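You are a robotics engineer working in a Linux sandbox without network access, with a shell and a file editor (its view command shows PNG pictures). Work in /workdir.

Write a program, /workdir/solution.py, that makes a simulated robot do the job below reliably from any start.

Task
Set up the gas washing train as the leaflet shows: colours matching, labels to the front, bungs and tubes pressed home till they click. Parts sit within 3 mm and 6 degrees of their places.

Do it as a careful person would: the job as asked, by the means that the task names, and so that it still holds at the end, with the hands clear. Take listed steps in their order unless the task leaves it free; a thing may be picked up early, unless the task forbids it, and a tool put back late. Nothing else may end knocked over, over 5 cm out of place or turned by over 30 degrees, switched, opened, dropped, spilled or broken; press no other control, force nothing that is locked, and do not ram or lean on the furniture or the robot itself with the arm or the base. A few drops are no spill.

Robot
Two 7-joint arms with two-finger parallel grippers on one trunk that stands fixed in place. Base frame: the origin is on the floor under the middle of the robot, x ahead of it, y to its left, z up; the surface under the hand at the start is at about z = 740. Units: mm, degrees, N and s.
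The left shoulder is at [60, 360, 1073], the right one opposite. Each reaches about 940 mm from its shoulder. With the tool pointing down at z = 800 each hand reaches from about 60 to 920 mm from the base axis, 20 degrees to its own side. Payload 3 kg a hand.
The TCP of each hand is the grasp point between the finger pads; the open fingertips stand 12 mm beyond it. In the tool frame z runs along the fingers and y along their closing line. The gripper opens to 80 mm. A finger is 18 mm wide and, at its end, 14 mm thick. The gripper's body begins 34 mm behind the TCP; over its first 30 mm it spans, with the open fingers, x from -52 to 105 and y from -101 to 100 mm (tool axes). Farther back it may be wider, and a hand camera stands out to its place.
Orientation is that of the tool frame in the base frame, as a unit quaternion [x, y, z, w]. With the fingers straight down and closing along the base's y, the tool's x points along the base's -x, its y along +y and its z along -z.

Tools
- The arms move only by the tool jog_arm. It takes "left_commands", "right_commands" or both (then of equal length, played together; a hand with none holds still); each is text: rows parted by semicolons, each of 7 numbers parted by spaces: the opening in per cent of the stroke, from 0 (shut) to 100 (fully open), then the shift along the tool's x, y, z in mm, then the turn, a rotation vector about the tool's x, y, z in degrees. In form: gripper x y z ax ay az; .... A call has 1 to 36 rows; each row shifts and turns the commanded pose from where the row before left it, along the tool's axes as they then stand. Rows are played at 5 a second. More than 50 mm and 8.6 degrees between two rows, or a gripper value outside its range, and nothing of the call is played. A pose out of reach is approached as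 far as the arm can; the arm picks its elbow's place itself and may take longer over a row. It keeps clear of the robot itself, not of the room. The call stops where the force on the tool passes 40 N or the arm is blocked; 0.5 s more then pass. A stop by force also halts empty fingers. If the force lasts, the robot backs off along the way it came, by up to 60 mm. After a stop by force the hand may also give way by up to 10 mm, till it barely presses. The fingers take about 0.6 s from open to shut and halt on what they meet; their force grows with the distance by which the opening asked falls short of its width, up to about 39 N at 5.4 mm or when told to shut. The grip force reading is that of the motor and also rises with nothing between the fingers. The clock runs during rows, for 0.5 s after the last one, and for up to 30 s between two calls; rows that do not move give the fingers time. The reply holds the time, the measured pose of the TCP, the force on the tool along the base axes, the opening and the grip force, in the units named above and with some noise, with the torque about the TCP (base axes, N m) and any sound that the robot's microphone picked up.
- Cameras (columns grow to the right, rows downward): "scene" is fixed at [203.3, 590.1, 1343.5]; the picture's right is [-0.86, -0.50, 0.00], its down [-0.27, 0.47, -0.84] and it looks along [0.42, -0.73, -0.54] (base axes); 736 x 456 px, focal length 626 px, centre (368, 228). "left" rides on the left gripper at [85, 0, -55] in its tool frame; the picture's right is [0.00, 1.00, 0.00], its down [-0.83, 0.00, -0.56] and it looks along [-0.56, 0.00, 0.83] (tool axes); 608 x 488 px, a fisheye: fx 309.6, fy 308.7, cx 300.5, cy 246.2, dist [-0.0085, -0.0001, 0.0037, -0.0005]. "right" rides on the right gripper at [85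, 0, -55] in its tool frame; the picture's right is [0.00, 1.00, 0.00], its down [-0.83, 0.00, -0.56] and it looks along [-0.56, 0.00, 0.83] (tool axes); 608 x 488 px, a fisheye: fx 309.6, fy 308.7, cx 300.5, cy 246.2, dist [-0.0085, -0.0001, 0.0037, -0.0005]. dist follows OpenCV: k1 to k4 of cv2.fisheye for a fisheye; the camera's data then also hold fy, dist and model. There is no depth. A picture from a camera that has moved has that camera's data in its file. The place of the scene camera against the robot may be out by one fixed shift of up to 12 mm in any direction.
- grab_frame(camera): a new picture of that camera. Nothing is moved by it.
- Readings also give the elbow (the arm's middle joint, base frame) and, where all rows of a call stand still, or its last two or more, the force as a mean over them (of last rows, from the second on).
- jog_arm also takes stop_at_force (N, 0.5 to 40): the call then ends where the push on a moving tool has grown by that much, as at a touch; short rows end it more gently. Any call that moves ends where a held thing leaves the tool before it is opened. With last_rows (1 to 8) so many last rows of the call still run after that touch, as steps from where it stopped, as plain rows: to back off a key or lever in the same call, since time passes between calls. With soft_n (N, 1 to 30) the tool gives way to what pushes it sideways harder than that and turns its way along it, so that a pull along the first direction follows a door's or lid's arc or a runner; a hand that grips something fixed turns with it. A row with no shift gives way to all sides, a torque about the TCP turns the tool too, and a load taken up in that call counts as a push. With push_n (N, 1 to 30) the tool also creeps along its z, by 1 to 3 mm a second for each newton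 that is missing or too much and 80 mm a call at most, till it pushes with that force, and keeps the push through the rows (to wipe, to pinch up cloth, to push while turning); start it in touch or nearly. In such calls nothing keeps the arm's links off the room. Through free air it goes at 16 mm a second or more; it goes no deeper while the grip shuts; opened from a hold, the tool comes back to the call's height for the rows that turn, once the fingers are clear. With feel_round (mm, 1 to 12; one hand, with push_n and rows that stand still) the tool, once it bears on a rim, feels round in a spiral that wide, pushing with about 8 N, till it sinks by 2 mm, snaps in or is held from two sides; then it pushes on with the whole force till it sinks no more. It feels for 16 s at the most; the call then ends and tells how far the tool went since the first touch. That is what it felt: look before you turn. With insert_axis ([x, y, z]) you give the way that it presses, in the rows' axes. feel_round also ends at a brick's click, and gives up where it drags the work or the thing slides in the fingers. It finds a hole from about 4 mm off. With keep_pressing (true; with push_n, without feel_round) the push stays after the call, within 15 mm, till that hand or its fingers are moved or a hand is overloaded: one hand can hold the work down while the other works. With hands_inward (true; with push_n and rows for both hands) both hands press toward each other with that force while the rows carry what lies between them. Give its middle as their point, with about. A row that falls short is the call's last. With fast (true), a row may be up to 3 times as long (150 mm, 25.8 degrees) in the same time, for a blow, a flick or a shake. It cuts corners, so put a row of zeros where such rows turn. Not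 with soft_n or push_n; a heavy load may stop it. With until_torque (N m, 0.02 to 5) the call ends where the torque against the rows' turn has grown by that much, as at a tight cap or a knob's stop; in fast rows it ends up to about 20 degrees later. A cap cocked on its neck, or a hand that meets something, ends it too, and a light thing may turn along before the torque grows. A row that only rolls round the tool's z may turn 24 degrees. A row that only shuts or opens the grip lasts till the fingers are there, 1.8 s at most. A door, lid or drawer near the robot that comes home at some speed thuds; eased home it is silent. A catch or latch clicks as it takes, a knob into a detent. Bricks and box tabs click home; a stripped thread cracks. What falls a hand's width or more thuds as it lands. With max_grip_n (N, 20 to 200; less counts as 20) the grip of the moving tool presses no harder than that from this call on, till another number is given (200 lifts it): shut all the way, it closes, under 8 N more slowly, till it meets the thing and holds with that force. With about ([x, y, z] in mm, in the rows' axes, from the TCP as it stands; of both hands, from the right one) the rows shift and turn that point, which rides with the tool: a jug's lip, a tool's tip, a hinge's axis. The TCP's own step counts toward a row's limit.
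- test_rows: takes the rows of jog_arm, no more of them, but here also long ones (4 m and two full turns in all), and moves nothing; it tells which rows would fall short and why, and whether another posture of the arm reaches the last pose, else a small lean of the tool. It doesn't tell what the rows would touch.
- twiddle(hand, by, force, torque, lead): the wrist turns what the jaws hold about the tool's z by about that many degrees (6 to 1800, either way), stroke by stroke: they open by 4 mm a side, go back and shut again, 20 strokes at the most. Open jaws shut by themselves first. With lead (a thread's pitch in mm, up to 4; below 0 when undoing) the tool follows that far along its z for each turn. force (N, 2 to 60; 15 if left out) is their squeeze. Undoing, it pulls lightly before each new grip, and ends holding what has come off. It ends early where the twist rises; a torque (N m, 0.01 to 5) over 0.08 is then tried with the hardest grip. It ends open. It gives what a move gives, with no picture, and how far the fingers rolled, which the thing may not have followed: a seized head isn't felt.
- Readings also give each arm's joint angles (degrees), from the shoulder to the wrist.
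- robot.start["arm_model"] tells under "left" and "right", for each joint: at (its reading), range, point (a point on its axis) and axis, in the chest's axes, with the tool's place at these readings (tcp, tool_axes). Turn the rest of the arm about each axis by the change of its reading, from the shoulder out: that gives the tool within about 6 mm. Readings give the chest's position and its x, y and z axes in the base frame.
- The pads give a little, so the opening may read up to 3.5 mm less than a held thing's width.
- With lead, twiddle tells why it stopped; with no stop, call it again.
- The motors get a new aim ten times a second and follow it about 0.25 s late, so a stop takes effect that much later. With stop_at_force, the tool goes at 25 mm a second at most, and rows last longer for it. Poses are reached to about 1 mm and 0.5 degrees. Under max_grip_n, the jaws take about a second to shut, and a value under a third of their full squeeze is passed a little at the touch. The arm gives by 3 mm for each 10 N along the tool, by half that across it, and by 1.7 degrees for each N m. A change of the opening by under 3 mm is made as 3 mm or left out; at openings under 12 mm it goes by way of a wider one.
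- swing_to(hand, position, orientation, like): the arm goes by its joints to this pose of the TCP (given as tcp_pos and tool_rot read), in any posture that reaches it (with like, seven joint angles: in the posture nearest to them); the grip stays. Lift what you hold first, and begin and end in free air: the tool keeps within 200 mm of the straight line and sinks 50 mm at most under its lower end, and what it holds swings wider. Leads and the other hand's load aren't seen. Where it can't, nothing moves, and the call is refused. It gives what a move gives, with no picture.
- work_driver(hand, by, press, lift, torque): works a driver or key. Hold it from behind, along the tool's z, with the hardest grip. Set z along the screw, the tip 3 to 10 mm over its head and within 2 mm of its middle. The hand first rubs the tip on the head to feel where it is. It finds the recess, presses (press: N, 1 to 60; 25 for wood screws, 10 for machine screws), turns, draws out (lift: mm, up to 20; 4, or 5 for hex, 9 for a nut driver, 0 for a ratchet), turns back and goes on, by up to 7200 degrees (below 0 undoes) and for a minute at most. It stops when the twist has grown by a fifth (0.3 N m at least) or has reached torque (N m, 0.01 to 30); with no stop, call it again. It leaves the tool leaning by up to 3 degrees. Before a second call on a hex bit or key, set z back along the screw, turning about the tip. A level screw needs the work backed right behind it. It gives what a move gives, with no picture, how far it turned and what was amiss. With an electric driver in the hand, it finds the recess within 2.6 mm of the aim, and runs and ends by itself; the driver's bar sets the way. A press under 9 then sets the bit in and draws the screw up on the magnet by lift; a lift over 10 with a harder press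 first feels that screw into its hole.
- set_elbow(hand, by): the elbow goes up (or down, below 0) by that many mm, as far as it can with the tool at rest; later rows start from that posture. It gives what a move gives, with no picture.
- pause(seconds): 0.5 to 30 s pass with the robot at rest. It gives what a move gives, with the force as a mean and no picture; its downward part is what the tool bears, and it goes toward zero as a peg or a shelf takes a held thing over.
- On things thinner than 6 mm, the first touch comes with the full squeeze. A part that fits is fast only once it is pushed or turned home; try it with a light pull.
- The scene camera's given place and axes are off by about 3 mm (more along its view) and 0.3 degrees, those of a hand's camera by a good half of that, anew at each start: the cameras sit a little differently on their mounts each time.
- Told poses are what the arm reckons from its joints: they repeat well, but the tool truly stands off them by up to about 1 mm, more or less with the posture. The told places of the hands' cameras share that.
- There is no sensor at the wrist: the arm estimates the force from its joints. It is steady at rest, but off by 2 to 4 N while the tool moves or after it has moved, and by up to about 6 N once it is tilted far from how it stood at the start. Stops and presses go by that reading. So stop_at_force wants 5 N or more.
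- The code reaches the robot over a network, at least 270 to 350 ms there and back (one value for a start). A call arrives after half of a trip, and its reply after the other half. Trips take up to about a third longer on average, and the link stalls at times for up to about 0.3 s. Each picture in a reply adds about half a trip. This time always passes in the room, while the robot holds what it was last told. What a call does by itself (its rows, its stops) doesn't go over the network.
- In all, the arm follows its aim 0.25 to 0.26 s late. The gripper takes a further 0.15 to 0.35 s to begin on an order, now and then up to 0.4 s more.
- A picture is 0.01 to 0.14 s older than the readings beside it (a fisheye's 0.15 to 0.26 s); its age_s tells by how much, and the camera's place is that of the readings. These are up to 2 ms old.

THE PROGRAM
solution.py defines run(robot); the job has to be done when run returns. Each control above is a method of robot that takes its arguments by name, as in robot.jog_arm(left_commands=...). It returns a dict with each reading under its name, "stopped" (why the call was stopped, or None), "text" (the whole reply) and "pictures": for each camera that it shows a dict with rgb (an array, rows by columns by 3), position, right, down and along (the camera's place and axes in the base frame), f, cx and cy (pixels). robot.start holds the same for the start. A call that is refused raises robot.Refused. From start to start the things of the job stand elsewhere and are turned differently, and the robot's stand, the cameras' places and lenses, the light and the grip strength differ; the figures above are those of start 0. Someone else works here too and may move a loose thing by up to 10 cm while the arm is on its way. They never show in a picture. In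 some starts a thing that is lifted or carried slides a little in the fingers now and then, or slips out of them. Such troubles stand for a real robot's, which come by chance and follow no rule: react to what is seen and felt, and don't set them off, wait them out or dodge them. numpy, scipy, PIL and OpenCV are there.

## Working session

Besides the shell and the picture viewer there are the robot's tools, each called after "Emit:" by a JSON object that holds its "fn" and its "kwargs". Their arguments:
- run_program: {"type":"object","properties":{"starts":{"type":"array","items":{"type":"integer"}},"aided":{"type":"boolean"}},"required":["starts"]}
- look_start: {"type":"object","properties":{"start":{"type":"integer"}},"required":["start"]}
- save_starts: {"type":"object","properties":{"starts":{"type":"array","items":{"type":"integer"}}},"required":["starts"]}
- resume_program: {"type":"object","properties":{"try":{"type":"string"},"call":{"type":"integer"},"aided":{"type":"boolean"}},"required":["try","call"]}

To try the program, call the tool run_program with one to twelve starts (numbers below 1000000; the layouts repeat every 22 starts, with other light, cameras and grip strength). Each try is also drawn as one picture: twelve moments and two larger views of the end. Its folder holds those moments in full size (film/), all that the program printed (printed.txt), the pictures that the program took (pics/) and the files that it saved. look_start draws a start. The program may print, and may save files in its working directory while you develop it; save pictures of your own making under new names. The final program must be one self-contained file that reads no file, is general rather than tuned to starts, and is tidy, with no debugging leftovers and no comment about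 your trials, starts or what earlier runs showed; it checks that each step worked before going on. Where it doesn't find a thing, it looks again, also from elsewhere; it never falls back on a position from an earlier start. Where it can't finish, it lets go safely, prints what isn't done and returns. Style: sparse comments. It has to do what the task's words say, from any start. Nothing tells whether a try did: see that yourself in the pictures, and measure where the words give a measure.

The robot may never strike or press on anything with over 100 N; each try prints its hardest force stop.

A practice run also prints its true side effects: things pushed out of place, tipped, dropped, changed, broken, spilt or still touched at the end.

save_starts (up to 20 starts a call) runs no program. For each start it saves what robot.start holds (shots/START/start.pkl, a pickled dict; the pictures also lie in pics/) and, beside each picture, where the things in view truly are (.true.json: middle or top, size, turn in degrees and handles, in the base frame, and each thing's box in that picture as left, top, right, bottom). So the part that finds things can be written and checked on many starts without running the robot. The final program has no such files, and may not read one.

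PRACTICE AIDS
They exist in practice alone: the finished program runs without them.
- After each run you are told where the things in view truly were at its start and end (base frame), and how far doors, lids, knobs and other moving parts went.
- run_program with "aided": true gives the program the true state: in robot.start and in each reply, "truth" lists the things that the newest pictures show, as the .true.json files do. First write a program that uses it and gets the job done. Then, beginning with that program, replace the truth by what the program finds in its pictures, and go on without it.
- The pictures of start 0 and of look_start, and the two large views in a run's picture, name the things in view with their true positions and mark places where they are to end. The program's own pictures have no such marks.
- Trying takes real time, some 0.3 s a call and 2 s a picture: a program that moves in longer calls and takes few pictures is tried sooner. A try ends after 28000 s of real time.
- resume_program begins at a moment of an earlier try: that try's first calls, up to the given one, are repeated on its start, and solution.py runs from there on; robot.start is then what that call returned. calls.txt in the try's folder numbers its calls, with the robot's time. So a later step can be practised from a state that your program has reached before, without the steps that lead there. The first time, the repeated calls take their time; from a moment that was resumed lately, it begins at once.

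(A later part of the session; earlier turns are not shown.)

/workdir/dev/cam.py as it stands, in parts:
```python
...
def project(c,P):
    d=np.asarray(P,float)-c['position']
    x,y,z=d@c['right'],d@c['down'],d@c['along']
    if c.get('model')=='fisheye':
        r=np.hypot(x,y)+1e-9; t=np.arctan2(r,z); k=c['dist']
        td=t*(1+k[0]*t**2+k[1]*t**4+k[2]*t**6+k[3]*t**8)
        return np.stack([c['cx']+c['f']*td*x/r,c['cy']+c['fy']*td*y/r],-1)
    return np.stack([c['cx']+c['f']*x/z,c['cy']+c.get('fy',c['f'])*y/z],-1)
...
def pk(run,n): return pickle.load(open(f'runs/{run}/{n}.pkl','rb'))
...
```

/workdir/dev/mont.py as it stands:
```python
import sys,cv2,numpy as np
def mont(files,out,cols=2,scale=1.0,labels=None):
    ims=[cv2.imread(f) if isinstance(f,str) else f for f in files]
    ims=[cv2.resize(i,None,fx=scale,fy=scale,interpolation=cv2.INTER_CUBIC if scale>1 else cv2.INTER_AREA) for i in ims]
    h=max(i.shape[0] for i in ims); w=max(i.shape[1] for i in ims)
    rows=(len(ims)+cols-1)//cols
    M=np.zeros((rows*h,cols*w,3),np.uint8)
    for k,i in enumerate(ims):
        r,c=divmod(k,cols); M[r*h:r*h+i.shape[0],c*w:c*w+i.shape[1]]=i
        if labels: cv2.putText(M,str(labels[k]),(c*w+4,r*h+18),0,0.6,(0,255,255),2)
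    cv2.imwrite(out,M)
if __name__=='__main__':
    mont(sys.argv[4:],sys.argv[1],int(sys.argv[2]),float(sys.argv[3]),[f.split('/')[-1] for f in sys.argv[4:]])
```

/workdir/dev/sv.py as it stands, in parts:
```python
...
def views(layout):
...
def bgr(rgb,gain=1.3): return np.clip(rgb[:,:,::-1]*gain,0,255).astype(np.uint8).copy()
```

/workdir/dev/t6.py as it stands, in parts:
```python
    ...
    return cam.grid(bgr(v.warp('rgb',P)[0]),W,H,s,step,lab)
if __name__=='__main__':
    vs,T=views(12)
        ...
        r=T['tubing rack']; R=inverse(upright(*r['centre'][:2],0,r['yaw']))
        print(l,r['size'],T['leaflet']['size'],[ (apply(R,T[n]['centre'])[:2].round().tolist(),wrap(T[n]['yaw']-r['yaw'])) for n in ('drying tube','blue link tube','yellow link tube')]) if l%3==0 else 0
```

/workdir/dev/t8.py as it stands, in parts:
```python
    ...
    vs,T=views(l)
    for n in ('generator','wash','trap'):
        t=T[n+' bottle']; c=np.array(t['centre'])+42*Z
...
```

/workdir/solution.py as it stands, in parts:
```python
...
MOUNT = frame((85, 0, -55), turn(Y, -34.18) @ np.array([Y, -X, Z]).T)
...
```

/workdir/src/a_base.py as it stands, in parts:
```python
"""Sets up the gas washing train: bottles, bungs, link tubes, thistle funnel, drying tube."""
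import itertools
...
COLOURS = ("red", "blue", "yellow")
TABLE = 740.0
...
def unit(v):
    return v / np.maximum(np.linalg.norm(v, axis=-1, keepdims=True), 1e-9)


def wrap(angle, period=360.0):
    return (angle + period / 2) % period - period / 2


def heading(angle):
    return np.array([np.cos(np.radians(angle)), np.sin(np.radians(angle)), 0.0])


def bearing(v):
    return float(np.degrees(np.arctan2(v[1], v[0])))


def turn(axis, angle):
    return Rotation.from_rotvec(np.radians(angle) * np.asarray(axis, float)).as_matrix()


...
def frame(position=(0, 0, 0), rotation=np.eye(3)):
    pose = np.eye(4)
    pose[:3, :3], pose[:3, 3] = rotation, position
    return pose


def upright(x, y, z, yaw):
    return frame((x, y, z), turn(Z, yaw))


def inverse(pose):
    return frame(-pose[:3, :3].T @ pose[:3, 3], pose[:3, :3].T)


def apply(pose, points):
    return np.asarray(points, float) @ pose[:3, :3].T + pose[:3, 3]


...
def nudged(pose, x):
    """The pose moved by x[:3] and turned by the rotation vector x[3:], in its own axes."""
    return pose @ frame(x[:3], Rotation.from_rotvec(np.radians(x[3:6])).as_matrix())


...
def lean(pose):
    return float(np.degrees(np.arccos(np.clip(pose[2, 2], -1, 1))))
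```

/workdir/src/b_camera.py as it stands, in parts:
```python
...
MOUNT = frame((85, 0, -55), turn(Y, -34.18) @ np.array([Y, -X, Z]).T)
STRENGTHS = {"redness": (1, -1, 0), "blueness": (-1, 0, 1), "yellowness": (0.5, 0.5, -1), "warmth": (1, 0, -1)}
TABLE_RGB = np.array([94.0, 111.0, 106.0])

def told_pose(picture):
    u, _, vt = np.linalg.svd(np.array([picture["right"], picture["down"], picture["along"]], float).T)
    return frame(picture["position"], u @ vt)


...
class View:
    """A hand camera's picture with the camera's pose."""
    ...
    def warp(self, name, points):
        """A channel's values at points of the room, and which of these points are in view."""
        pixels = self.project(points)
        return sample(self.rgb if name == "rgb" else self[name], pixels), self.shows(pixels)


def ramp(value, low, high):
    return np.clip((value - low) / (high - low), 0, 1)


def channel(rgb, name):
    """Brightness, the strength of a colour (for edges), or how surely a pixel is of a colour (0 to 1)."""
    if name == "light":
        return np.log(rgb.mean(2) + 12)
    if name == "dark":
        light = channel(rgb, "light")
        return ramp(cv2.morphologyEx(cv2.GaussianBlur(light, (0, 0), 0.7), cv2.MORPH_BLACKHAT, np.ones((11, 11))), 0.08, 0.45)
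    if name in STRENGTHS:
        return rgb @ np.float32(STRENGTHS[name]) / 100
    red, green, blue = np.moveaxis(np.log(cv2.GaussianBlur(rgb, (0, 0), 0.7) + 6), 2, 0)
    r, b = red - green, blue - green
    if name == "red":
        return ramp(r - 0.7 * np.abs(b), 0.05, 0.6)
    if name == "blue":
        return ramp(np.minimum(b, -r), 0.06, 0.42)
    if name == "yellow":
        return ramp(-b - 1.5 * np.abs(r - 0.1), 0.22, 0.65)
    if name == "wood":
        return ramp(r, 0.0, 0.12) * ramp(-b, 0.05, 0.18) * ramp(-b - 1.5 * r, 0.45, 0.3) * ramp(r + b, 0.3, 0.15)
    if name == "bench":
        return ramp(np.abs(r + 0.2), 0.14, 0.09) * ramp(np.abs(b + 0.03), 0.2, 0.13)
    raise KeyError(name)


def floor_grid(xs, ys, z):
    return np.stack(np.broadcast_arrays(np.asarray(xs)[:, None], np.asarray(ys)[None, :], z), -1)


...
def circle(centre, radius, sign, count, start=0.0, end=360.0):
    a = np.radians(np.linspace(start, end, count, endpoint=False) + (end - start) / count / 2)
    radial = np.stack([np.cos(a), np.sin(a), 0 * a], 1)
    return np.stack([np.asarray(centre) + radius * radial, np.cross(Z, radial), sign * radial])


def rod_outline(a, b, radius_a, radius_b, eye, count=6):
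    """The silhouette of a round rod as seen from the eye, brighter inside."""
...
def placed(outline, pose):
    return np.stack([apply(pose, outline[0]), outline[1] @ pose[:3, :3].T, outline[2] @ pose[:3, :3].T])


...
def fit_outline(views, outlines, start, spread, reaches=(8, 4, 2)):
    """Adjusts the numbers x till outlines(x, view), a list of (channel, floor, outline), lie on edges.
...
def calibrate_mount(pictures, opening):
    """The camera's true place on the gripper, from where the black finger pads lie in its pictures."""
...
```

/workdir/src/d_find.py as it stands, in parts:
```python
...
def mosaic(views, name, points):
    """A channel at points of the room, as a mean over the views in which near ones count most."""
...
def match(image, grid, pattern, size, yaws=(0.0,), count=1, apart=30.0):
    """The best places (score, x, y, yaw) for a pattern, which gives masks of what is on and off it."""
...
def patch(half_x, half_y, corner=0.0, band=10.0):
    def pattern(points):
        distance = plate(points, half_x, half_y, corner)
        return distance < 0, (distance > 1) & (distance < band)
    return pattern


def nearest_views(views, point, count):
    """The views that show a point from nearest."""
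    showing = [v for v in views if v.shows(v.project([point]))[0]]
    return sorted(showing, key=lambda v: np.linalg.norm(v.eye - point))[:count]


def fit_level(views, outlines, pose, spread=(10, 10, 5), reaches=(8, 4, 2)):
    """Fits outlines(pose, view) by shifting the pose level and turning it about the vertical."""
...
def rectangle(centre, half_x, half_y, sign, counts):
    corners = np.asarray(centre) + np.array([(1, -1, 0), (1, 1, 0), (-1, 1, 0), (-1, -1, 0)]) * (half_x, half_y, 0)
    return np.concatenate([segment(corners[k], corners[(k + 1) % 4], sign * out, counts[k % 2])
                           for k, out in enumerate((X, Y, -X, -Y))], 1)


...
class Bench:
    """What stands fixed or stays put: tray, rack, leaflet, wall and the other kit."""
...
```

View /workdir/view/m.png

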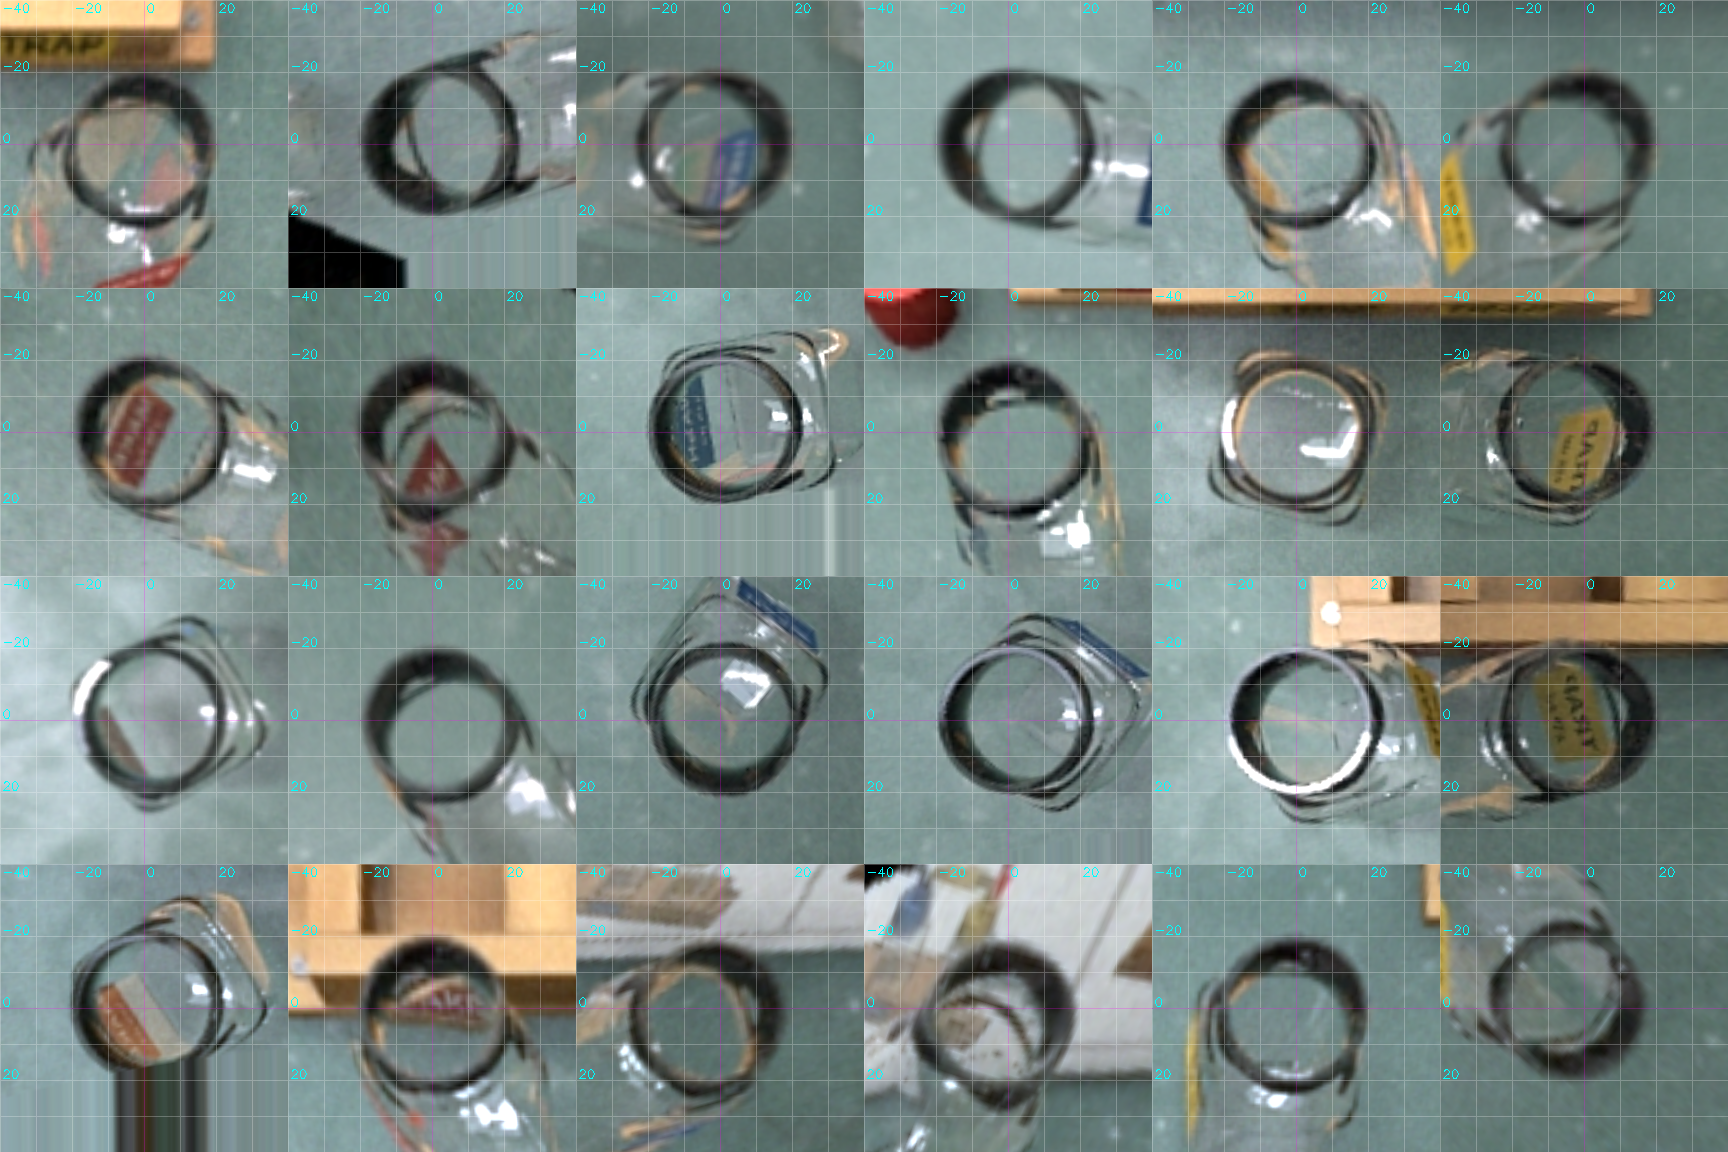

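```bash
cd /workdir && python3 - <<'EOF'
s=open('/workdir/src/b_camera.py').read()
s=s.replace('''    if name == "dark":
        light = channel(rgb, "light")
        return ramp(cv2.morphologyEx(cv2.GaussianBlur(light, (0, 0), 0.7), cv2.MORPH_BLACKHAT, np.ones((11, 11))), 0.08, 0.45)
''','''    if name == "pallor":
        return np.log(rgb[..., 2] + 12)
    if name == "dark":
        light = cv2.GaussianBlur(channel(rgb, "light"), (0, 0), 0.7)
        return ramp(cv2.morphologyEx(light, cv2.MORPH_BLACKHAT, np.ones((15, 15))), 0.08, 0.45)
    if name == "glint":
        pallor = cv2.GaussianBlur(channel(rgb, "pallor"), (0, 0), 1.0)
        return ramp(cv2.morphologyEx(pallor, cv2.MORPH_TOPHAT, np.ones((13, 13))), 0.03, 0.2)
''')
open('/workdir/src/b_camera.py','w').write(s)
EOF
cat > src/e_parts.py <<'EOF'


# ---------------------------------------------------------------- parts

def search_grid(near, step, z):
    if near is None:
        return floor_grid(np.arange(330, 1000, step), np.arange(-520, 480, step), z)
    span = np.arange(-140, 140, step)
    return floor_grid(near[0] + span, near[1] + span, z)


def mean_at(views, name, points):
    return mosaic(views, name, np.asarray(points, float))


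class Part:
    rods = ()

    def __init__(self, name, colour):
        self.name, self.colour, self.pose = name, colour, None

    def outlines(self, pose, view):
        """The silhouettes of the coloured rods."""
        eye = apply(inverse(pose), view.eye)
        lines = [rod_outline(np.array(a, float), np.array(b, float), radius, radius, eye) for a, b, radius in self.rods]
        return [(self.colour + "ness", 0.02, placed(np.concatenate(lines, 1), pose))]

    def fit(self, views, pose):
        return fit_level(views, self.outlines, pose)

    def find(self, views, bench, near=None):
        """The pose that agrees best with the views, and how well."""
        fits = [self.fit(nearest_views(views, pose[:3, 3], 4), pose) for pose in self.guesses(views, bench, near)]
        return max(fits, key=lambda fit: fit[1], default=(None, 0.0))


class Bottle(Part):
    """Origin under its foot; the label faces -y."""

    def guesses(self, views, bench, near):
        def ring(points):
            r = np.linalg.norm(points, axis=-1)
            return np.abs(r - 18.5) < 2.2, (r < 12) | (np.abs(r - 25) < 2.5)

        grid = search_grid(near, 2.0, TABLE + 83)
        yaws = np.arange(0, 360, 4.0)
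        label = np.array([(x, -25.2, z) for x in (-12, -4, 4, 12, -21, 21) for z in (32, 42, 52)])
        found = []
        for score, x, y, _ in match(mosaic(views, "dark", grid), grid, ring, 30, count=6, apart=45):
            poses = [upright(x, y, TABLE, yaw) for yaw in yaws]
            points, total, weight = np.array([apply(p, label) for p in poses]), 0.0, 0.0
            for view in nearest_views(views, poses[0][:3, 3] + 42 * Z, 7):
                value, seen = view.warp(self.colour, points)
                facing = np.array([-p[:3, 1] for p in poses]) @ unit(view.eye - (x, y, TABLE + 42))
                share = seen.mean(1) * np.maximum(facing - 0.1, -0.15 * facing)
                total, weight = total + share * (value[:, :12].mean(1) - 0.7 * value[:, 12:].mean(1)), weight + share
            agreement = total / (weight + 0.1) + np.zeros(len(yaws))
            found.append((agreement.max() * min(score, 0.4), poses[agreement.argmax()], agreement.max(), score))
        found.sort(key=lambda f: -f[0])
        self.dbg = [np.round(f[2:], 2).tolist() for f in found[:2]]
        return [found[0][1]]

    def outlines(self, pose, view):
        lines = [("light", 0.03, placed(circle((0, 0, 83.5), 20.4, 1, 36), pose))]
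        if unit(view.eye - apply(self.seen_at, (0, -25, 42))) @ self.seen_at[:3, 1] < -0.2:
            face = frame((0, -25.2, 42), turn(X, 90))
            lines.append((self.colour + "ness", 0.015, placed(rectangle((0, 0, 0), 16.25, 14, -1, (7, 8)), pose @ face)))
        return lines

    def fit(self, views, pose):
        self.seen_at = pose
        return fit_level(views, self.outlines, pose, (10, 10, 10), (6, 3, 2))


class Bung(Part):
    """Origin in the middle of its top; the off-centre hole lies along x."""

    def guesses(self, views, bench, near):
        grid = search_grid(near, 3.0, TABLE + 26)
        _, x, y, _ = match(mosaic(views, self.colour, grid), grid, patch(19, 19, 19, 12), 33)[0]
        return [upright(x, y, TABLE + 26, 0)]

    def outlines(self, pose, view, holes=True):
        lines = [circle((0, 0, 0), 19.3, -1, 32)] + [circle((x, 0, 0), 3.6, 1, 10) for x in (0, 11) if holes]
        return [(self.colour + "ness", 0.05, placed(np.concatenate(lines, 1), pose))]

    def fit(self, views, pose):
        pose, _ = fit_level(views, lambda p, view: self.outlines(p, view, False), pose, reaches=(10, 5))
        yaws = np.arange(0, 360, 3.0)
        spots = np.array([11 * heading(a) for a in yaws])[:, None] + circle((0, 0, 0), 2, 1, 6)[0]
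        strength = mean_at(views, self.colour + "ness", apply(pose, spots)).mean(1)
        return fit_level(views, self.outlines, pose @ upright(0, 0, 0, yaws[strength.argmin()]), reaches=(3, 2))


class Link(Part):
    """Origin in the middle of its sleeve; the long leg hangs at +x."""
    rods = (((-25, 0, 0), (25, 0, 0), 6), ((39.5, 0, -30), (39.5, 0, -24), 5), ((-39.5, 0, -30), (-39.5, 0, -24), 5))

    def guesses(self, views, bench, near):
        grid = search_grid(near, 2.0, TABLE + 116)
        _, x, y, yaw = match(mosaic(views, self.colour, grid), grid, patch(25, 6), 38, np.arange(-130, -50, 4.0))[0]
        return [upright(x, y, TABLE + 116, yaw)]


class DryingTube(Part):
    """Origin under its collar."""

    def guesses(self, views, bench, near):
        along = np.arange(-160, 160, 1.0)
        feet = apply(bench.rack, along[:, None] * X + 86 * Z)
        collar = feet[:, None] + circle((0, 0, 5), 3.5, 1, 8)[0]
        beside = feet[:, None] + circle((0, 0, 0), 9.5, 1, 8)[0]

        def white(points):
            return (mean_at(views, "pallor", points) - mean_at(views, "warmth", points)
                    - mean_at(views, "blue", points)).mean(1)

        return [frame(feet[(white(collar) - white(beside)).argmax()], bench.rack[:3, :3])]

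    def outlines(self, pose, view):
        eye = apply(inverse(pose), view.eye)
        return [("coolness", 0.02, placed(rod_outline(0 * Z, 6 * Z, 5, 5, eye, 8), pose))]

    def fit(self, views, pose):
        return fit_level(views, self.outlines, pose, (10, 10, 0.01), (5, 3, 2))


def pointing(axis):
    """A rotation whose z is the axis and whose y is level."""
    side = unit(np.cross(Z, axis) + 1e-6 * Y)
    return np.array([np.cross(side, axis), side, axis]).T


class Funnel(Part):
    """Origin under its collar; the bulb lies along z."""
    rods = (((0, 0, 0), (0, 0, 6), 5.2),)

    def guesses(self, views, bench, near):
        spots = []
        for z in TABLE + np.arange(9, 36, 8.0):
            grid = search_grid(near, 2.5, z)
            spots += [(s, x, y, z) for s, x, y, _ in match(mosaic(views, "red", grid), grid, patch(5, 5, 5, 9), 15, count=5)]
        collars = []
        for score, *spot in sorted(spots, reverse=True):
            if len(collars) < 4 and all(np.linalg.norm(spot - c) > 25 for c in collars):
                collars.append(np.array(spot))
        found = sorted((self.along_stem(nearest_views(views, c, 6), c) for c in collars), key=lambda f: -f[0])
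        self.dbg = [np.round(f[2], 2).tolist() for f in found[:2]]
        return [found[0][1]]

    def along_stem(self, views, collar):
        """Follows the pale stem from a red spot. Returns a score and the pose."""
        span = np.arange(-7, 7.1, 1.0)
        cloud = collar + np.stack(np.meshgrid(span, span, span), -1).reshape(-1, 3)
        redness = mean_at(views, "red", cloud)
        collar = np.average(cloud, 0, np.maximum(redness - 0.7 * redness.max(), 0) + 1e-9)
        axes = np.array([np.cos(p) * heading(a) + np.sin(p) * Z
                         for a in np.arange(0, 360, 2.0) for p in np.radians(np.arange(-20, 25, 3.0))])
        sides = unit(np.cross(Z, axes))

        def glint(along, across):
            points = collar + np.asarray(along)[:, None, None] * axes + across * sides
            return mean_at(views, "glint", points).mean(0)

        stem = np.r_[np.arange(-78, -8, 6.0), np.arange(9, 42, 6.0)]
        line = glint(stem, 0) - (glint(stem, -8) + glint(stem, 8)) / 2
        bulb = sum(glint((52, 58, 64, 70), k) - glint((-52, -58, -64, -70), k) for k in (-11, -7, 7, 11)) / 4
        best = (line + 0.5 * bulb).argmax()
        return ((line + 0.5 * bulb)[best] * redness.max(), frame(collar - 3 * axes[best], pointing(axes[best])),
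                (line[best], bulb[best], redness.max()))

    def outlines(self, pose, view):
        eye = apply(inverse(pose), view.eye)
        stem = [rod_outline(a * Z, b * Z, 3, 3, eye, n)[:, :2 * n] for a, b, n in ((-82, 2, 12), (6, 46, 6))]
        return super().outlines(pose, view) + [("pallor", 0.006, placed(np.concatenate(stem, 1), pose))]

    def fit(self, views, pose):
        x, share = fit_outline(views, lambda x, view: self.outlines(nudged(pose, np.r_[x, 0]), view),
                               np.zeros(5), np.array([3, 3, 3, 2, 2]), (4, 3, 2))
        return nudged(pose, np.r_[x, 0]), share
EOF
sed -i 's/"warmth": (1, 0, -1)}/"warmth": (1, 0, -1),\n             "coolness": (-1, 0, 1)}/' src/b_camera.py
cat > dev/t9.py <<'EOF'
import sys,time; sys.path.insert(0,'dev')
from sv import *
def true_pose(n,T):
    t=T[n]; c=np.array(t['centre'],float)
    if 'bottle' in n: return upright(*(c-42*Z),t['yaw'])
    if 'bung' in n: return upright(*(c+13*Z),t['yaw'])
    if 'link' in n: return upright(*(c+51*Z),t['yaw'])
    if 'drying' in n: return upright(*(c-22*Z),t['yaw'])
def mk():
    return [Bottle(n+' bottle',c) for n,c in zip(('generator','wash','trap'),COLOURS)]+[Bung(c+' bung',c) for c in COLOURS]+[Link(c+' link tube',c) for c in COLOURS[1:]]+[Funnel('thistle funnel','red'),DryingTube('drying tube',None)]
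if __name__=='__main__':
  key=sys.argv[1]; E={}
  for l in (map(int,sys.argv[2:]) if sys.argv[2:] else range(22)):
    vs,T=views(l); b=Bench(vs); line=f'{l:2d}'
    for p in mk():
        if not any(k in p.name for k in key.split(',')): continue
        t0=time.time(); pose,q=p.find(vs,b)
        if 'funnel' in p.name:
            t=T[p.name]; line+=f" {(pose[:3,3]-t['centre']).round(1)} dir {bearing(pose[:,2]):.0f} yaw {t['yaw']} tilt {lean(pose):.1f}/{t['tilt']} q{q:.2f} {p.dbg} t{time.time()-t0:.1f}"
        else:
            tp=true_pose(p.name,T); e=np.r_[(pose-tp)[:2,3],wrap(bearing(pose[:,0])-bearing(tp[:,0]))]
            E.setdefault(type(p).__name__,[]).append(np.r_[e,q])
            if np.abs(e[:2]).max()>2 or abs(e[2])>4 or q<0.5: line+=f" | {p.name} {e.round(1)} q{q:.2f} {getattr(p,'dbg','')}"
    if len(line)>3: print(line,flush=True)
  for k,e in E.items(): print(k,'med',np.median(e,0).round(2),'mad',(1.48*np.median(np.abs(e-np.median(e,0)),0)).round(2),'minq',np.min(e,0)[3].round(2))
EOF
python3 dev/t9.py bottle,bung,link,drying > /tmp/a.txt 2>&1 & python3 dev/t9.py funnel > /tmp/b.txt 2>&1; wait; cat /tmp/a.txt /tmp/b.txt
```

```text
 0 | generator bottle [-0.2  1.1  0.3] q0.41 [[0.63, 0.48], [0.09, 0.14]] | wash bottle [-0.1  0.4  2.3] q0.33 [[0.32, 0.46], [0.01, 0.14]] | trap bottle [-2.  -0.6 -6.8] q0.45 [[0.73, 0.61], [0.07, 0.14]] | yellow bung [-1.2 -0.5 -4.9] q0.60  | blue link tube [-1.8  0.6  0.3] q0.44  | yellow link tube [-1.4  0.1  0.2] q0.45  | drying tube [-5.100e+00 -1.193e+02  1.000e-01] q0.60 
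 1 | generator bottle [-2.7  0.   1. ] q0.41 [[0.26, 0.4], [0.07, 0.2]] | wash bottle [-0.9  1.1  0.5] q0.47 [[0.54, 0.54], [0.04, 0.2]] | trap bottle [-0.5 -3.1 -5.7] q0.39 [[0.76, 0.41], [0.05, 0.4]] | blue link tube [-0.7  0.5 -0.1] q0.36 
 2 | generator bottle [ 0.6 -0.   1.2] q0.44 [[0.76, 0.59], [0.08, 0.2]] | wash bottle [-0.3  2.3 -1.2] q0.36 [[0.61, 0.45], [0.08, 0.2]] | trap bottle [-2.   1.6 -0.6] q0.44 [[0.83, 0.57], [0.05, 0.2]] | yellow link tube [ 0.2 -0.  -0.9] q0.48  | drying tube [  5.1 -38.5  -0.5] q0.53 
 3 | wash bottle [ 0.1 -0.  -0.4] q0.44 [[0.7, 0.59], [0.01, 0.18]] | trap bottle [-2.7 -0.7  1.5] q0.43 [[0.46, 0.61], [0.06, 0.19]] | blue link tube [ 0.4 -0.1  1.9] q0.40  | yellow link tube [0.6 0.2 0.9] q0.42 
 4 | generator bottle [-0.7  0.4 -7.9] q0.38 [[0.37, 0.57], [0.0, 0.49]] | wash bottle [ 1.8  0.5 -3.9] q0.37 [[0.52, 0.49], [0.0, 0.21]] | trap bottle [-1.1  0.4  1.2] q0.38 [[0.15, 0.45], [0.0, 0.57]] | yellow link tube [-0.1  0.5 -0.4] q0.33  | drying tube [ -1.  -41.5   0.2] q0.52 
 5 | generator bottle [-1.6 -0.6 -3.1] q0.46 [[0.65, 0.5], [0.07, 0.17]] | wash bottle [-1.1 -1.8 -3.4] q0.34 [[0.79, 0.46], [0.09, 0.17]] | trap bottle [-0.4  1.1  2. ] q0.41 [[0.81, 0.44], [0.05, 0.42]] | yellow link tube [1.6 0.1 0.8] q0.43  | drying tube [  24.4 -118.1    0.4] q0.62 
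 6 | generator bottle [-2.6  0.6  5.5] q0.40 [[0.61, 0.47], [0.09, 0.18]] | wash bottle [-2.2  2.4  3.4] q0.45 [[0.16, 0.51], [0.1, 0.17]] | trap bottle [-0.   1.8 -0.9] q0.29 [[0.69, 0.5], [0.08, 0.18]] | drying tube [-2.290e+01 -1.182e+02  1.000e-01] q0.58 
 7 | generator bottle [ 0.1 -0.  -1.7] q0.49 [[0.67, 0.58], [0.08, 0.18]] | wash bottle [-1.2 -0.8 -1. ] q0.49 [[0.67, 0.51], [0.02, 0.18]] | red bung [ 0.4 -0.8  4.3] q0.76  | yellow bung [0.1 0.3 4.1] q0.66  | blue link tube [-0.5  0.1 -0.7] q0.39 
 8 | generator bottle [-2.4 -0.  -3.5] q0.36 [[0.48, 0.4], [0.06, 0.15]] | wash bottle [-2.1  1.8  0. ] q0.48 [[0.07, 0.61], [0.09, 0.15]] | trap bottle [-0.6  2.2 -1.3] q0.49 [[0.62, 0.56], [0.18, 0.4]] | yellow link tube [-1.7 -0.3  0.4] q0.34 
 9 | generator bottle [-1.5 -2.6 -1.3] q0.44 [[0.84, 0.55], [0.05, 0.18]] | trap bottle [ 0.3 -0.3  0.6] q0.36 [[0.57, 0.45], [0.02, 0.18]] | yellow link tube [ 0.7 -0.6 -0.1] q0.41  | drying tube [ -4.5 -42.1  -0.5] q0.63 
10 | generator bottle [-1.5 -0.6  1.9] q0.37 [[0.23, 0.5], [0.07, 0.2]] | wash bottle [ 0.3 -0.4  2.3] q0.37 [[0.69, 0.48], [0.01, 0.2]] | trap bottle [-1.3  0.1 -1. ] q0.37 [[0.73, 0.49], [0.06, 0.2]]
11 | generator bottle [-1.4 -0.2  5.4] q0.53 [[0.73, 0.59], [0.0, 0.51]] | blue bung [0.8 0.8 4.7] q0.86  | yellow bung [ 0.4  0.4 -4.5] q0.75  | blue link tube [0.4 0.6 0.4] q0.49  | yellow link tube [ 0.3 -0.5  0.1] q0.47 
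12 | generator bottle [ 0.  -1.3 -1.1] q0.37 [[0.61, 0.42], [0.11, 0.2]] | wash bottle [-0.1  0.2 -1.8] q0.40 [[0.8, 0.53], [0.11, 0.17]] | trap bottle [-2.6 -1.   8.1] q0.40 [[0.64, 0.55], [0.06, 0.2]] | yellow link tube [ 0.7 -0.6 -1.1] q0.44 
13 | generator bottle [-2.  -0.8  3.1] q0.43 [[0.75, 0.58], [0.09, 0.17]] | wash bottle [-1.  -0.2  0.1] q0.46 [[0.76, 0.44], [0.02, 0.17]] | trap bottle [-2.5 -1.4  1.9] q0.46 [[0.58, 0.6], [0.03, 0.19]] | blue link tube [-0.2  0.  -0.8] q0.36 
14 | generator bottle [-2.  -1.7  5.2] q0.49 [[0.64, 0.53], [0.07, 0.17]] | wash bottle [-0.7  1.3 -1.1] q0.39 [[0.74, 0.51], [0.01, 0.17]] | trap bottle [-0.7 -2.3 -4.1] q0.35 [[0.37, 0.53], [0.07, 0.17]] | blue link tube [-1.   0.6 -1.2] q0.46  | yellow link tube [ 0.4 -0.6  0.7] q0.35 
15 | generator bottle [1.5 0.9 1.5] q0.39 [[0.37, 0.39], [0.09, 0.17]] | wash bottle [-0.1  1.1  1.9] q0.27 [[0.29, 0.53], [0.03, 0.17]] | trap bottle [-1.3  1.6 -1.3] q0.39 [[0.19, 0.52], [0.13, 0.17]] | yellow link tube [ 0.9 -0.5 -0.1] q0.47 
16 | generator bottle [-1.7 -1.4 -4. ] q0.36 [[0.71, 0.39], [0.14, 0.19]] | wash bottle [-2.8  2.2  2.8] q0.49 [[0.33, 0.51], [0.13, 0.23]] | trap bottle [2.  2.4 3.2] q0.40 [[0.41, 0.48], [0.02, 0.2]] | yellow link tube [-0.8  0.1 -0.3] q0.47 
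17 | generator bottle [-1.6  0.7  6.3] q0.49 [[0.59, 0.53], [0.1, 0.16]] | trap bottle [ 0.  -2.6 -2.2] q0.38 [[0.35, 0.53], [0.02, 0.2]] | blue link tube [ 0.  -1.1  0.2] q0.48  | yellow link tube [ 1.1 -0.3 -0.1] q0.48 
18 | generator bottle [-1.3  1.6 -4.9] q0.46 [[0.35, 0.48], [0.06, 0.15]] | wash bottle [-0.9  1.4  0.4] q0.39 [[0.69, 0.45], [0.09, 0.17]] | trap bottle [-0.8  0.6  0.2] q0.45 [[0.65, 0.44], [0.08, 0.15]] | red bung [-0.1  2.3  1.5] q0.60  | blue link tube [ 0.6  2.2 -0.5] q0.47  | yellow link tube [0.5 0.5 0.4] q0.43  | drying tube [-0.3  3.8  0.2] q0.66 
19 | generator bottle [-1.9 -0.3 -2.2] q0.42 [[0.78, 0.54], [0.11, 0.16]] | trap bottle [-1.   2.1  0.8] q0.33 [[0.43, 0.41], [0.07, 0.17]] | blue link tube [0.3 0.9 0.2] q0.33  | drying tube [-0.7  0.7  0.4] q0.47 
20 | generator bottle [-0.1 -0.  -1. ] q0.48 [[0.62, 0.47], [0.12, 0.16]] | wash bottle [-2.5  0.1  1.1] q0.52 [[0.62, 0.54], [0.17, 0.37]] | trap bottle [-4.6  3.   8.7] q0.41 [[0.49, 0.37], [0.05, 0.16]] | blue link tube [-0.6 -0.1  0.9] q0.39  | yellow link tube [ 0.4 -0.6  0.2] q0.38 
21 | generator bottle [-2.7 -0.4 -3.9] q0.37 [[0.74, 0.46], [0.03, 0.16]] | wash bottle [-1.3 -0.4  0.3] q0.37 [[0.52, 0.57], [0.05, 0.16]] | trap bottle [ 1.6 -1.   3.1] q0.41 [[0.04, 0.5], [0.03, 0.18]] | blue link tube [ 0.9 -0.6  1.1] q0.49  | yellow link tube [ 0.5 -0.3  0. ] q0.39 
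Bottle med [-1.07  0.01  0.1   0.41] mad [1.33 1.4  2.39 0.06] minq 0.27
Bung med [-0.   -0.1  -0.12  0.72] mad [0.79 0.55 1.98 0.11] minq 0.51
Link med [ 0.11 -0.04  0.15  0.47] mad [0.87 0.73 0.48 0.09] minq 0.33
DryingTube med [-0.33 -0.42 -0.05  0.63] mad [1.12 1.7  0.4  0.12] minq 0.47
 0 [0.5 0.6 0.4] dir 18 yaw -161.0 tilt 87.6/86 q0.52 [[0.5899999737739563, 0.1899999976158142, 0.9900000095367432], [0.05000000074505806, 0.4099999964237213, 0.9900000095367432]] t3.4
 1 [-0.9  0.4  2.1] dir 98 yaw -9.0 tilt 85.1/85 q0.50 [[0.5400000214576721, 0.2199999988079071, 0.9900000095367432], [0.05999999865889549, 0.46000000834465027, 0.9900000095367432]] t3.1
 2 [-1.6  0.4  1.3] dir -132 yaw -42.0 tilt 97.2/98 q0.53 [[0.75, 0.07999999821186066, 0.9900000095367432], [0.07999999821186066, 0.10999999940395355, 0.9900000095367432]] t3.2
 3 [-0.1  0.5  1.2] dir -106 yaw 0.0 tilt 90.2/85 q0.53 [[0.7799999713897705, 0.15000000596046448, 0.9900000095367432], [0.0, 0.4399999976158142, 0.9900000095367432]] t3.0
 4 [0.3 1.  1.3] dir 100 yaw -8.0 tilt 83.4/85 q0.48 [[0.47999998927116394, 0.23999999463558197, 0.9900000095367432], [-0.019999999552965164, 0.5899999737739563, 0.8199999928474426]] t3.2
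 5 [ 1.4 -1.  -0.6] dir -70 yaw 38.0 tilt 86.1/85 q0.57 [[0.6800000071525574, 0.28999999165534973, 0.9900000095367432], [0.019999999552965164, 0.6299999952316284, 0.9900000095367432]] t3.2
 6 [ 0.2 -0.7 -0.1] dir -60 yaw 32.0 tilt 96.6/96 q0.45 [[0.6399999856948853, -0.009999999776482582, 0.9900000095367432], [0.05999999865889549, 0.4099999964237213, 0.9900000095367432]] t3.0
 7 [ 0.5 -1.1  0.5] dir -85 yaw 168.0 tilt 84.6/85 q0.55 [[0.8199999928474426, 0.23999999463558197, 0.9900000095367432], [-0.03999999910593033, 0.6899999976158142, 0.8600000143051147]] t3.0
 8 [-0.4  0.7  2.7] dir 99 yaw -8.0 tilt 83.4/85 q0.68 [[0.5699999928474426, 0.20000000298023224, 0.9900000095367432], [-0.03999999910593033, 0.6800000071525574, 0.8500000238418579]] t3.1
 9 [-0.6 -0.9  1.2] dir 95 yaw -13.0 tilt 85.4/85 q0.63 [[0.46000000834465027, 0.25999999046325684, 0.9900000095367432], [0.05000000074505806, 0.5, 0.9900000095367432]] t3.3
10 [-0.3 -0.2  2.2] dir -93 yaw 158.0 tilt 84.5/85 q0.58 [[0.8600000143051147, 0.3499999940395355, 0.9800000190734863], [-0.03999999910593033, 0.7300000190734863, 0.9599999785423279]] t2.6
11 [1.2 1.1 0.2] dir 64 yaw -42.0 tilt 86.0/85 q0.47 [[0.7200000286102295, 0.12999999523162842, 0.800000011920929], [-0.019999999552965164, 0.7200000286102295, 0.8999999761581421]] t3.2
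12 [-0.1 -2.2  1. ] dir -118 yaw -10.0 tilt 84.4/85 q0.57 [[0.8199999928474426, 0.18000000715255737, 0.9900000095367432], [-0.03999999910593033, 0.7599999904632568, 0.9399999976158142]] t3.0
13 [-0.5 -0.6 -1.6] dir -95 yaw 157.0 tilt 87.0/85 q0.60 [[0.6499999761581421, 0.23999999463558197, 0.9900000095367432], [-0.029999999329447746, 0.7300000190734863, 0.9599999785423279]] t3.1
14 [ 0.4 -0.8  0.3] dir -113 yaw -5.0 tilt 83.6/85 q0.53 [[0.5699999928474426, 0.18000000715255737, 0.9900000095367432], [-0.029999999329447746, 0.6800000071525574, 0.8199999928474426]] t3.4
15 [-0.8  0.6 -0.9] dir 151 yaw -29.0 tilt 86.1/85 q0.63 [[0.5299999713897705, 0.3799999952316284, 0.9900000095367432], [-0.009999999776482582, 0.6800000071525574, 0.8700000047683716]] t2.9
16 [ 0.  -0.2 -1.2] dir -90 yaw 163.0 tilt 86.4/85 q0.47 [[0.550000011920929, 0.18000000715255737, 0.9800000190734863], [0.05999999865889549, 0.41999998688697815, 0.9900000095367432]] t3.2
17 [ 1.3 -0.8  0.4] dir 48 yaw -133.0 tilt 87.1/87 q0.50 [[0.5400000214576721, 0.10999999940395355, 0.6399999856948853], [0.019999999552965164, 0.30000001192092896, 0.9900000095367432]] t3.0
18 [-0.7  0.6 -2. ] dir -99 yaw 4.0 tilt 87.3/85 q0.45 [[0.7099999785423279, 0.23000000417232513, 0.8399999737739563], [-0.05000000074505806, 0.7599999904632568, 0.8500000238418579]] t3.3
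19 [-0.1 -1.   0.7] dir -86 yaw 20.0 tilt 95.3/85 q0.55 [[0.6100000143051147, 0.1899999976158142, 0.9900000095367432], [-0.009999999776482582, 0.699999988079071, 0.8899999856948853]] t3.4
20 [-5.1 -4.7 -0.8] dir 41 yaw 39.0 tilt 89.2/87 q0.42 [[0.44999998807907104, 0.2199999988079071, 0.9900000095367432], [0.1599999964237213, 0.3499999940395355, 0.4699999988079071]] t2.8
21 [0.1 1.5 0.8] dir -169 yaw -61.0 tilt 88.3/85 q0.58 [[0.47999998927116394, 0.25999999046325684, 0.9900000095367432], [0.029999999329447746, 0.47999998927116394, 0.9900000095367432]] t3.2
```

```bash
cd /workdir && cat > dev/t10.py <<'EOF'
import sys,time; sys.path.insert(0,'dev')
from t9 import *
R={}
def cal(name,vs,pose,fn,x0,spread,n=6,reach=(4,3,2)):
    def ol(x,v):
        p=frame(pose[:3,3]+(x[0],x[1],0),turn(Z,x[2])@pose[:3,:3])
        return fn(p,x[3:],v)
    x,q=fit_outline(nearest_views(vs,pose[:3,3],n),ol,np.r_[0,0,0,x0],np.r_[3,3,5,spread],reach)
    R.setdefault(name,[]).append(np.r_[x,q])
def A(*a): return np.array(a,float)
for l in map(int,sys.argv[1:]):
    vs,T=views(l)
    for n,c in zip(('generator','wash','trap'),COLOURS):
        p0=true_pose(n+' bottle',T)
        cal('ring z r',vs,p0,lambda p,x,v:[('light',0.03,placed(circle((0,0,x[0]),x[1],1,36),p))],(83,20.4),(3,3))
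        def far(p,x,v):
            a=bearing(apply(inverse(p0),v.eye)); return [('light',0.03,placed(circle((0,0,x[0]),x[1],1,30,a+75,a+285),p))]
        cal('ringfar z r',vs,p0,far,(83,20.4),(3,3))
        front=[v for v in vs if unit(v.eye-apply(p0,(0,-25,42)))@p0[:3,1]<-0.3]
        if len(nearest_views(front,p0[:3,3],6))>=3:
            cal('label z hw hh',front,p0,lambda p,x,v:[(c+'ness',0.015,placed(rectangle((0,0,0),x[1],x[2],-1,(7,8)),p@frame((0,-25.2,x[0]),turn(X,90))))],(42,16.25,14),(3,3,3))
        cal('bung z r hr off',vs,true_pose(c+' bung',T),lambda p,x,v:[(c+'ness',0.05,placed(np.concatenate([circle((0,0,x[0]),x[1],-1,32)]+[circle((k,0,x[0]),x[2],1,10) for k in (0,x[3])],1),p))],(0,19.3,3.6,11),(2,2,2,2),4)
    for c in COLOURS[1:]:
        def lk(p,x,v):
            e=apply(inverse(p),v.eye)
            return [(c+'ness',0.02,placed(np.concatenate([rod_outline(A(-x[1],0,x[0]),A(x[1],0,x[0]),x[2],x[2],e)]+[rod_outline(A(k*x[3],0,x[4]),A(k*x[3],0,x[5]),x[6],x[6],e) for k in (-1,1)],1),p))]
        cal('link z hl r leg z0 z1 r',vs,true_pose(c+' link tube',T),lk,(0,25,6,39.5,-30,-24,5),[2]*7,3)
    cal('dry z0 z1 r',vs,true_pose('drying tube',T),lambda p,x,v:[('coolness',0.02,placed(rod_outline(x[0]*Z,x[1]*Z,x[2],x[2],apply(inverse(p),v.eye),8),p))],(0,6,5),(2,2,2),3)
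np.set_printoptions(linewidth=200,suppress=True)
for k,e in R.items(): print(k,len(e),'\n  med',np.median(e,0).round(2),'\n  mad',(1.48*np.median(np.abs(e-np.median(e,0)),0)).round(2))
EOF
python3 dev/t10.py $(seq 0 21)
```

```text
ring z r 66 
  med [-0.19 -0.12  0.01 80.23 21.45  0.55] 
  mad [0.56 0.68 0.04 0.83 0.24 0.06]
ringfar z r 66 
  med [-0.33 -0.37  0.01 82.76 19.74  0.65] 
  mad [0.72 0.83 0.07 1.43 1.05 0.07]
bung z r hr off 66 
  med [-0.04 -0.21 -0.06 -0.53 19.64  2.79 11.02  0.86] 
  mad [0.73 0.65 1.16 0.7  0.1  0.16 0.18 0.12]
label z hw hh 50 
  med [ 0.01 -0.05  0.22 43.27 15.94 13.86  0.9 ] 
  mad [1.46 1.2  0.61 0.78 0.26 0.3  0.12]
link z hl r leg z0 z1 r 44 
  med [  0.04  -0.1    0.12   1.01  23.65   5.69  39.59 -26.41 -25.02   4.86   0.71] 
  mad [0.87 0.62 0.48 0.73 0.57 0.09 0.18 1.69 0.57 0.18 0.1 ]
dry z0 z1 r 22 
  med [-0.27 -0.21  0.    1.17  5.12  5.07  0.8 ] 
  mad [0.76 1.15 0.   0.86 0.83 0.14 0.16]
```

```bash
cd /workdir && python3 - <<'EOF'
s=open('/workdir/src/b_camera.py').read()
s=s.replace('''    if name == "red":
''','''    if name in TINTS:
        return TINTS[name][0] * r + TINTS[name][1] * b
    if name == "red":
''')
s=s.replace('''TABLE_RGB = np''','''TINTS = {"red tint": (1, 0.4), "blue tint": (-0.5, 0.5), "yellow tint": (0, -1), "white tint": (-0.5, 0.5)}
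TABLE_RGB = np''')
open('/workdir/src/b_camera.py','w').write(s)
s=open('/workdir/dev/t10.py').read()
s=s.replace("return [(c+'ness',0.02,placed(np.concatenate([rod_outline(A(-x[1]","return [(c+' tint',0.02,placed(np.concatenate([rod_outline(A(-x[1]").replace("'coolness',0.02","'white tint',0.01")
s=s.replace("for n,c in zip(('generator','wash','trap'),COLOURS):","for n,c in ():")
open('/workdir/dev/t10.py','w').write(s)
EOF
python3 dev/t10.py $(seq 0 21)
```

```text
link z hl r leg z0 z1 r 44 
  med [  0.03  -0.2    0.16   0.93  23.57   5.74  39.48 -27.94 -25.72   4.73   0.71] 
  mad [1.01 0.55 0.39 0.76 0.38 0.23 0.23 0.89 0.98 0.4  0.12]
dry z0 z1 r 22 
  med [-0.07  0.21  0.    3.41  5.24  5.37  0.77] 
  mad [0.89 1.31 0.   1.96 0.92 0.16 0.17]
```

```bash
cd /workdir && cat >> dev/sv.py <<'EOF'
def draw(v,lines,centre=None,half=70,k=4,gain=1.3):
    pts=np.concatenate([l[2][0] for l in lines]); px=v.project(pts)
    c=(px.min(0)+px.max(0))/2 if centre is None else centre
    M=np.array([[k,0,half*k-k*c[0]],[0,k,half*k-k*c[1]]],float)
    im=cv2.warpAffine(bgr(v.rgb,gain),M,(2*half*k,2*half*k),flags=cv2.INTER_CUBIC)
    for p in px: cv2.circle(im,tuple(((p-c+half)*k*16).astype(int)),20,(255,0,255),-1,cv2.LINE_AA,4)
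    return im
EOF
cat > dev/t11.py <<'EOF'
import sys,time; sys.path.insert(0,'dev')
from t9 import *
import cam
_,T=views(12)
def V(run,n,op=80):
    c=cam.pk(run,n)
    if 'rgb' not in c: c=[x for x in (c.values() if isinstance(c,dict) else c) if isinstance(x,dict) and 'rgb' in x][0]
    return c
if __name__=='__main__':
  ims=[]
  for n,name in (('blink_side','blue link tube'),('blink_top','blue link tube'),('ylink_side','yellow link tube'),('blink_side','thistle funnel'),('funnel_top','thistle funnel'),('blink_top','drying tube')):
    c=V('005_start12',n); m=calibrate_mount([c],80)
    v=View(c,told_pose(c)@inverse(MOUNT)@m,80,hand='x')
    p=[p for p in mk() if p.name==name][0]
    if 'funnel' in name: pose=frame(T[name]['centre'],pointing(0.996*heading(-118)+0.087*Z))
    else: pose=true_pose(name,T)
    pose,q=p.fit([v],pose); print(n,pose[:3,3].round(1),q)
    ims.append(draw(v,p.outlines(pose,v),half=100,k=3))
  mont(ims,'view/m.png',cols=3)
EOF
python3 dev/t11.py
```

```text
blink_side [769.6  95.7 856. ] 0.5694444444444444
blink_top [767.8  95.8 856. ] 0.7361111111111112
ylink_side [737.  -71.7 856. ] 0.5833333333333334
blink_side [731.1 211.4 740.6] 0.8166666666666667
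funnel_top [728.6 210.8 736.5] 0.65
blink_top [782.4 175.5 826. ] 0.875
```

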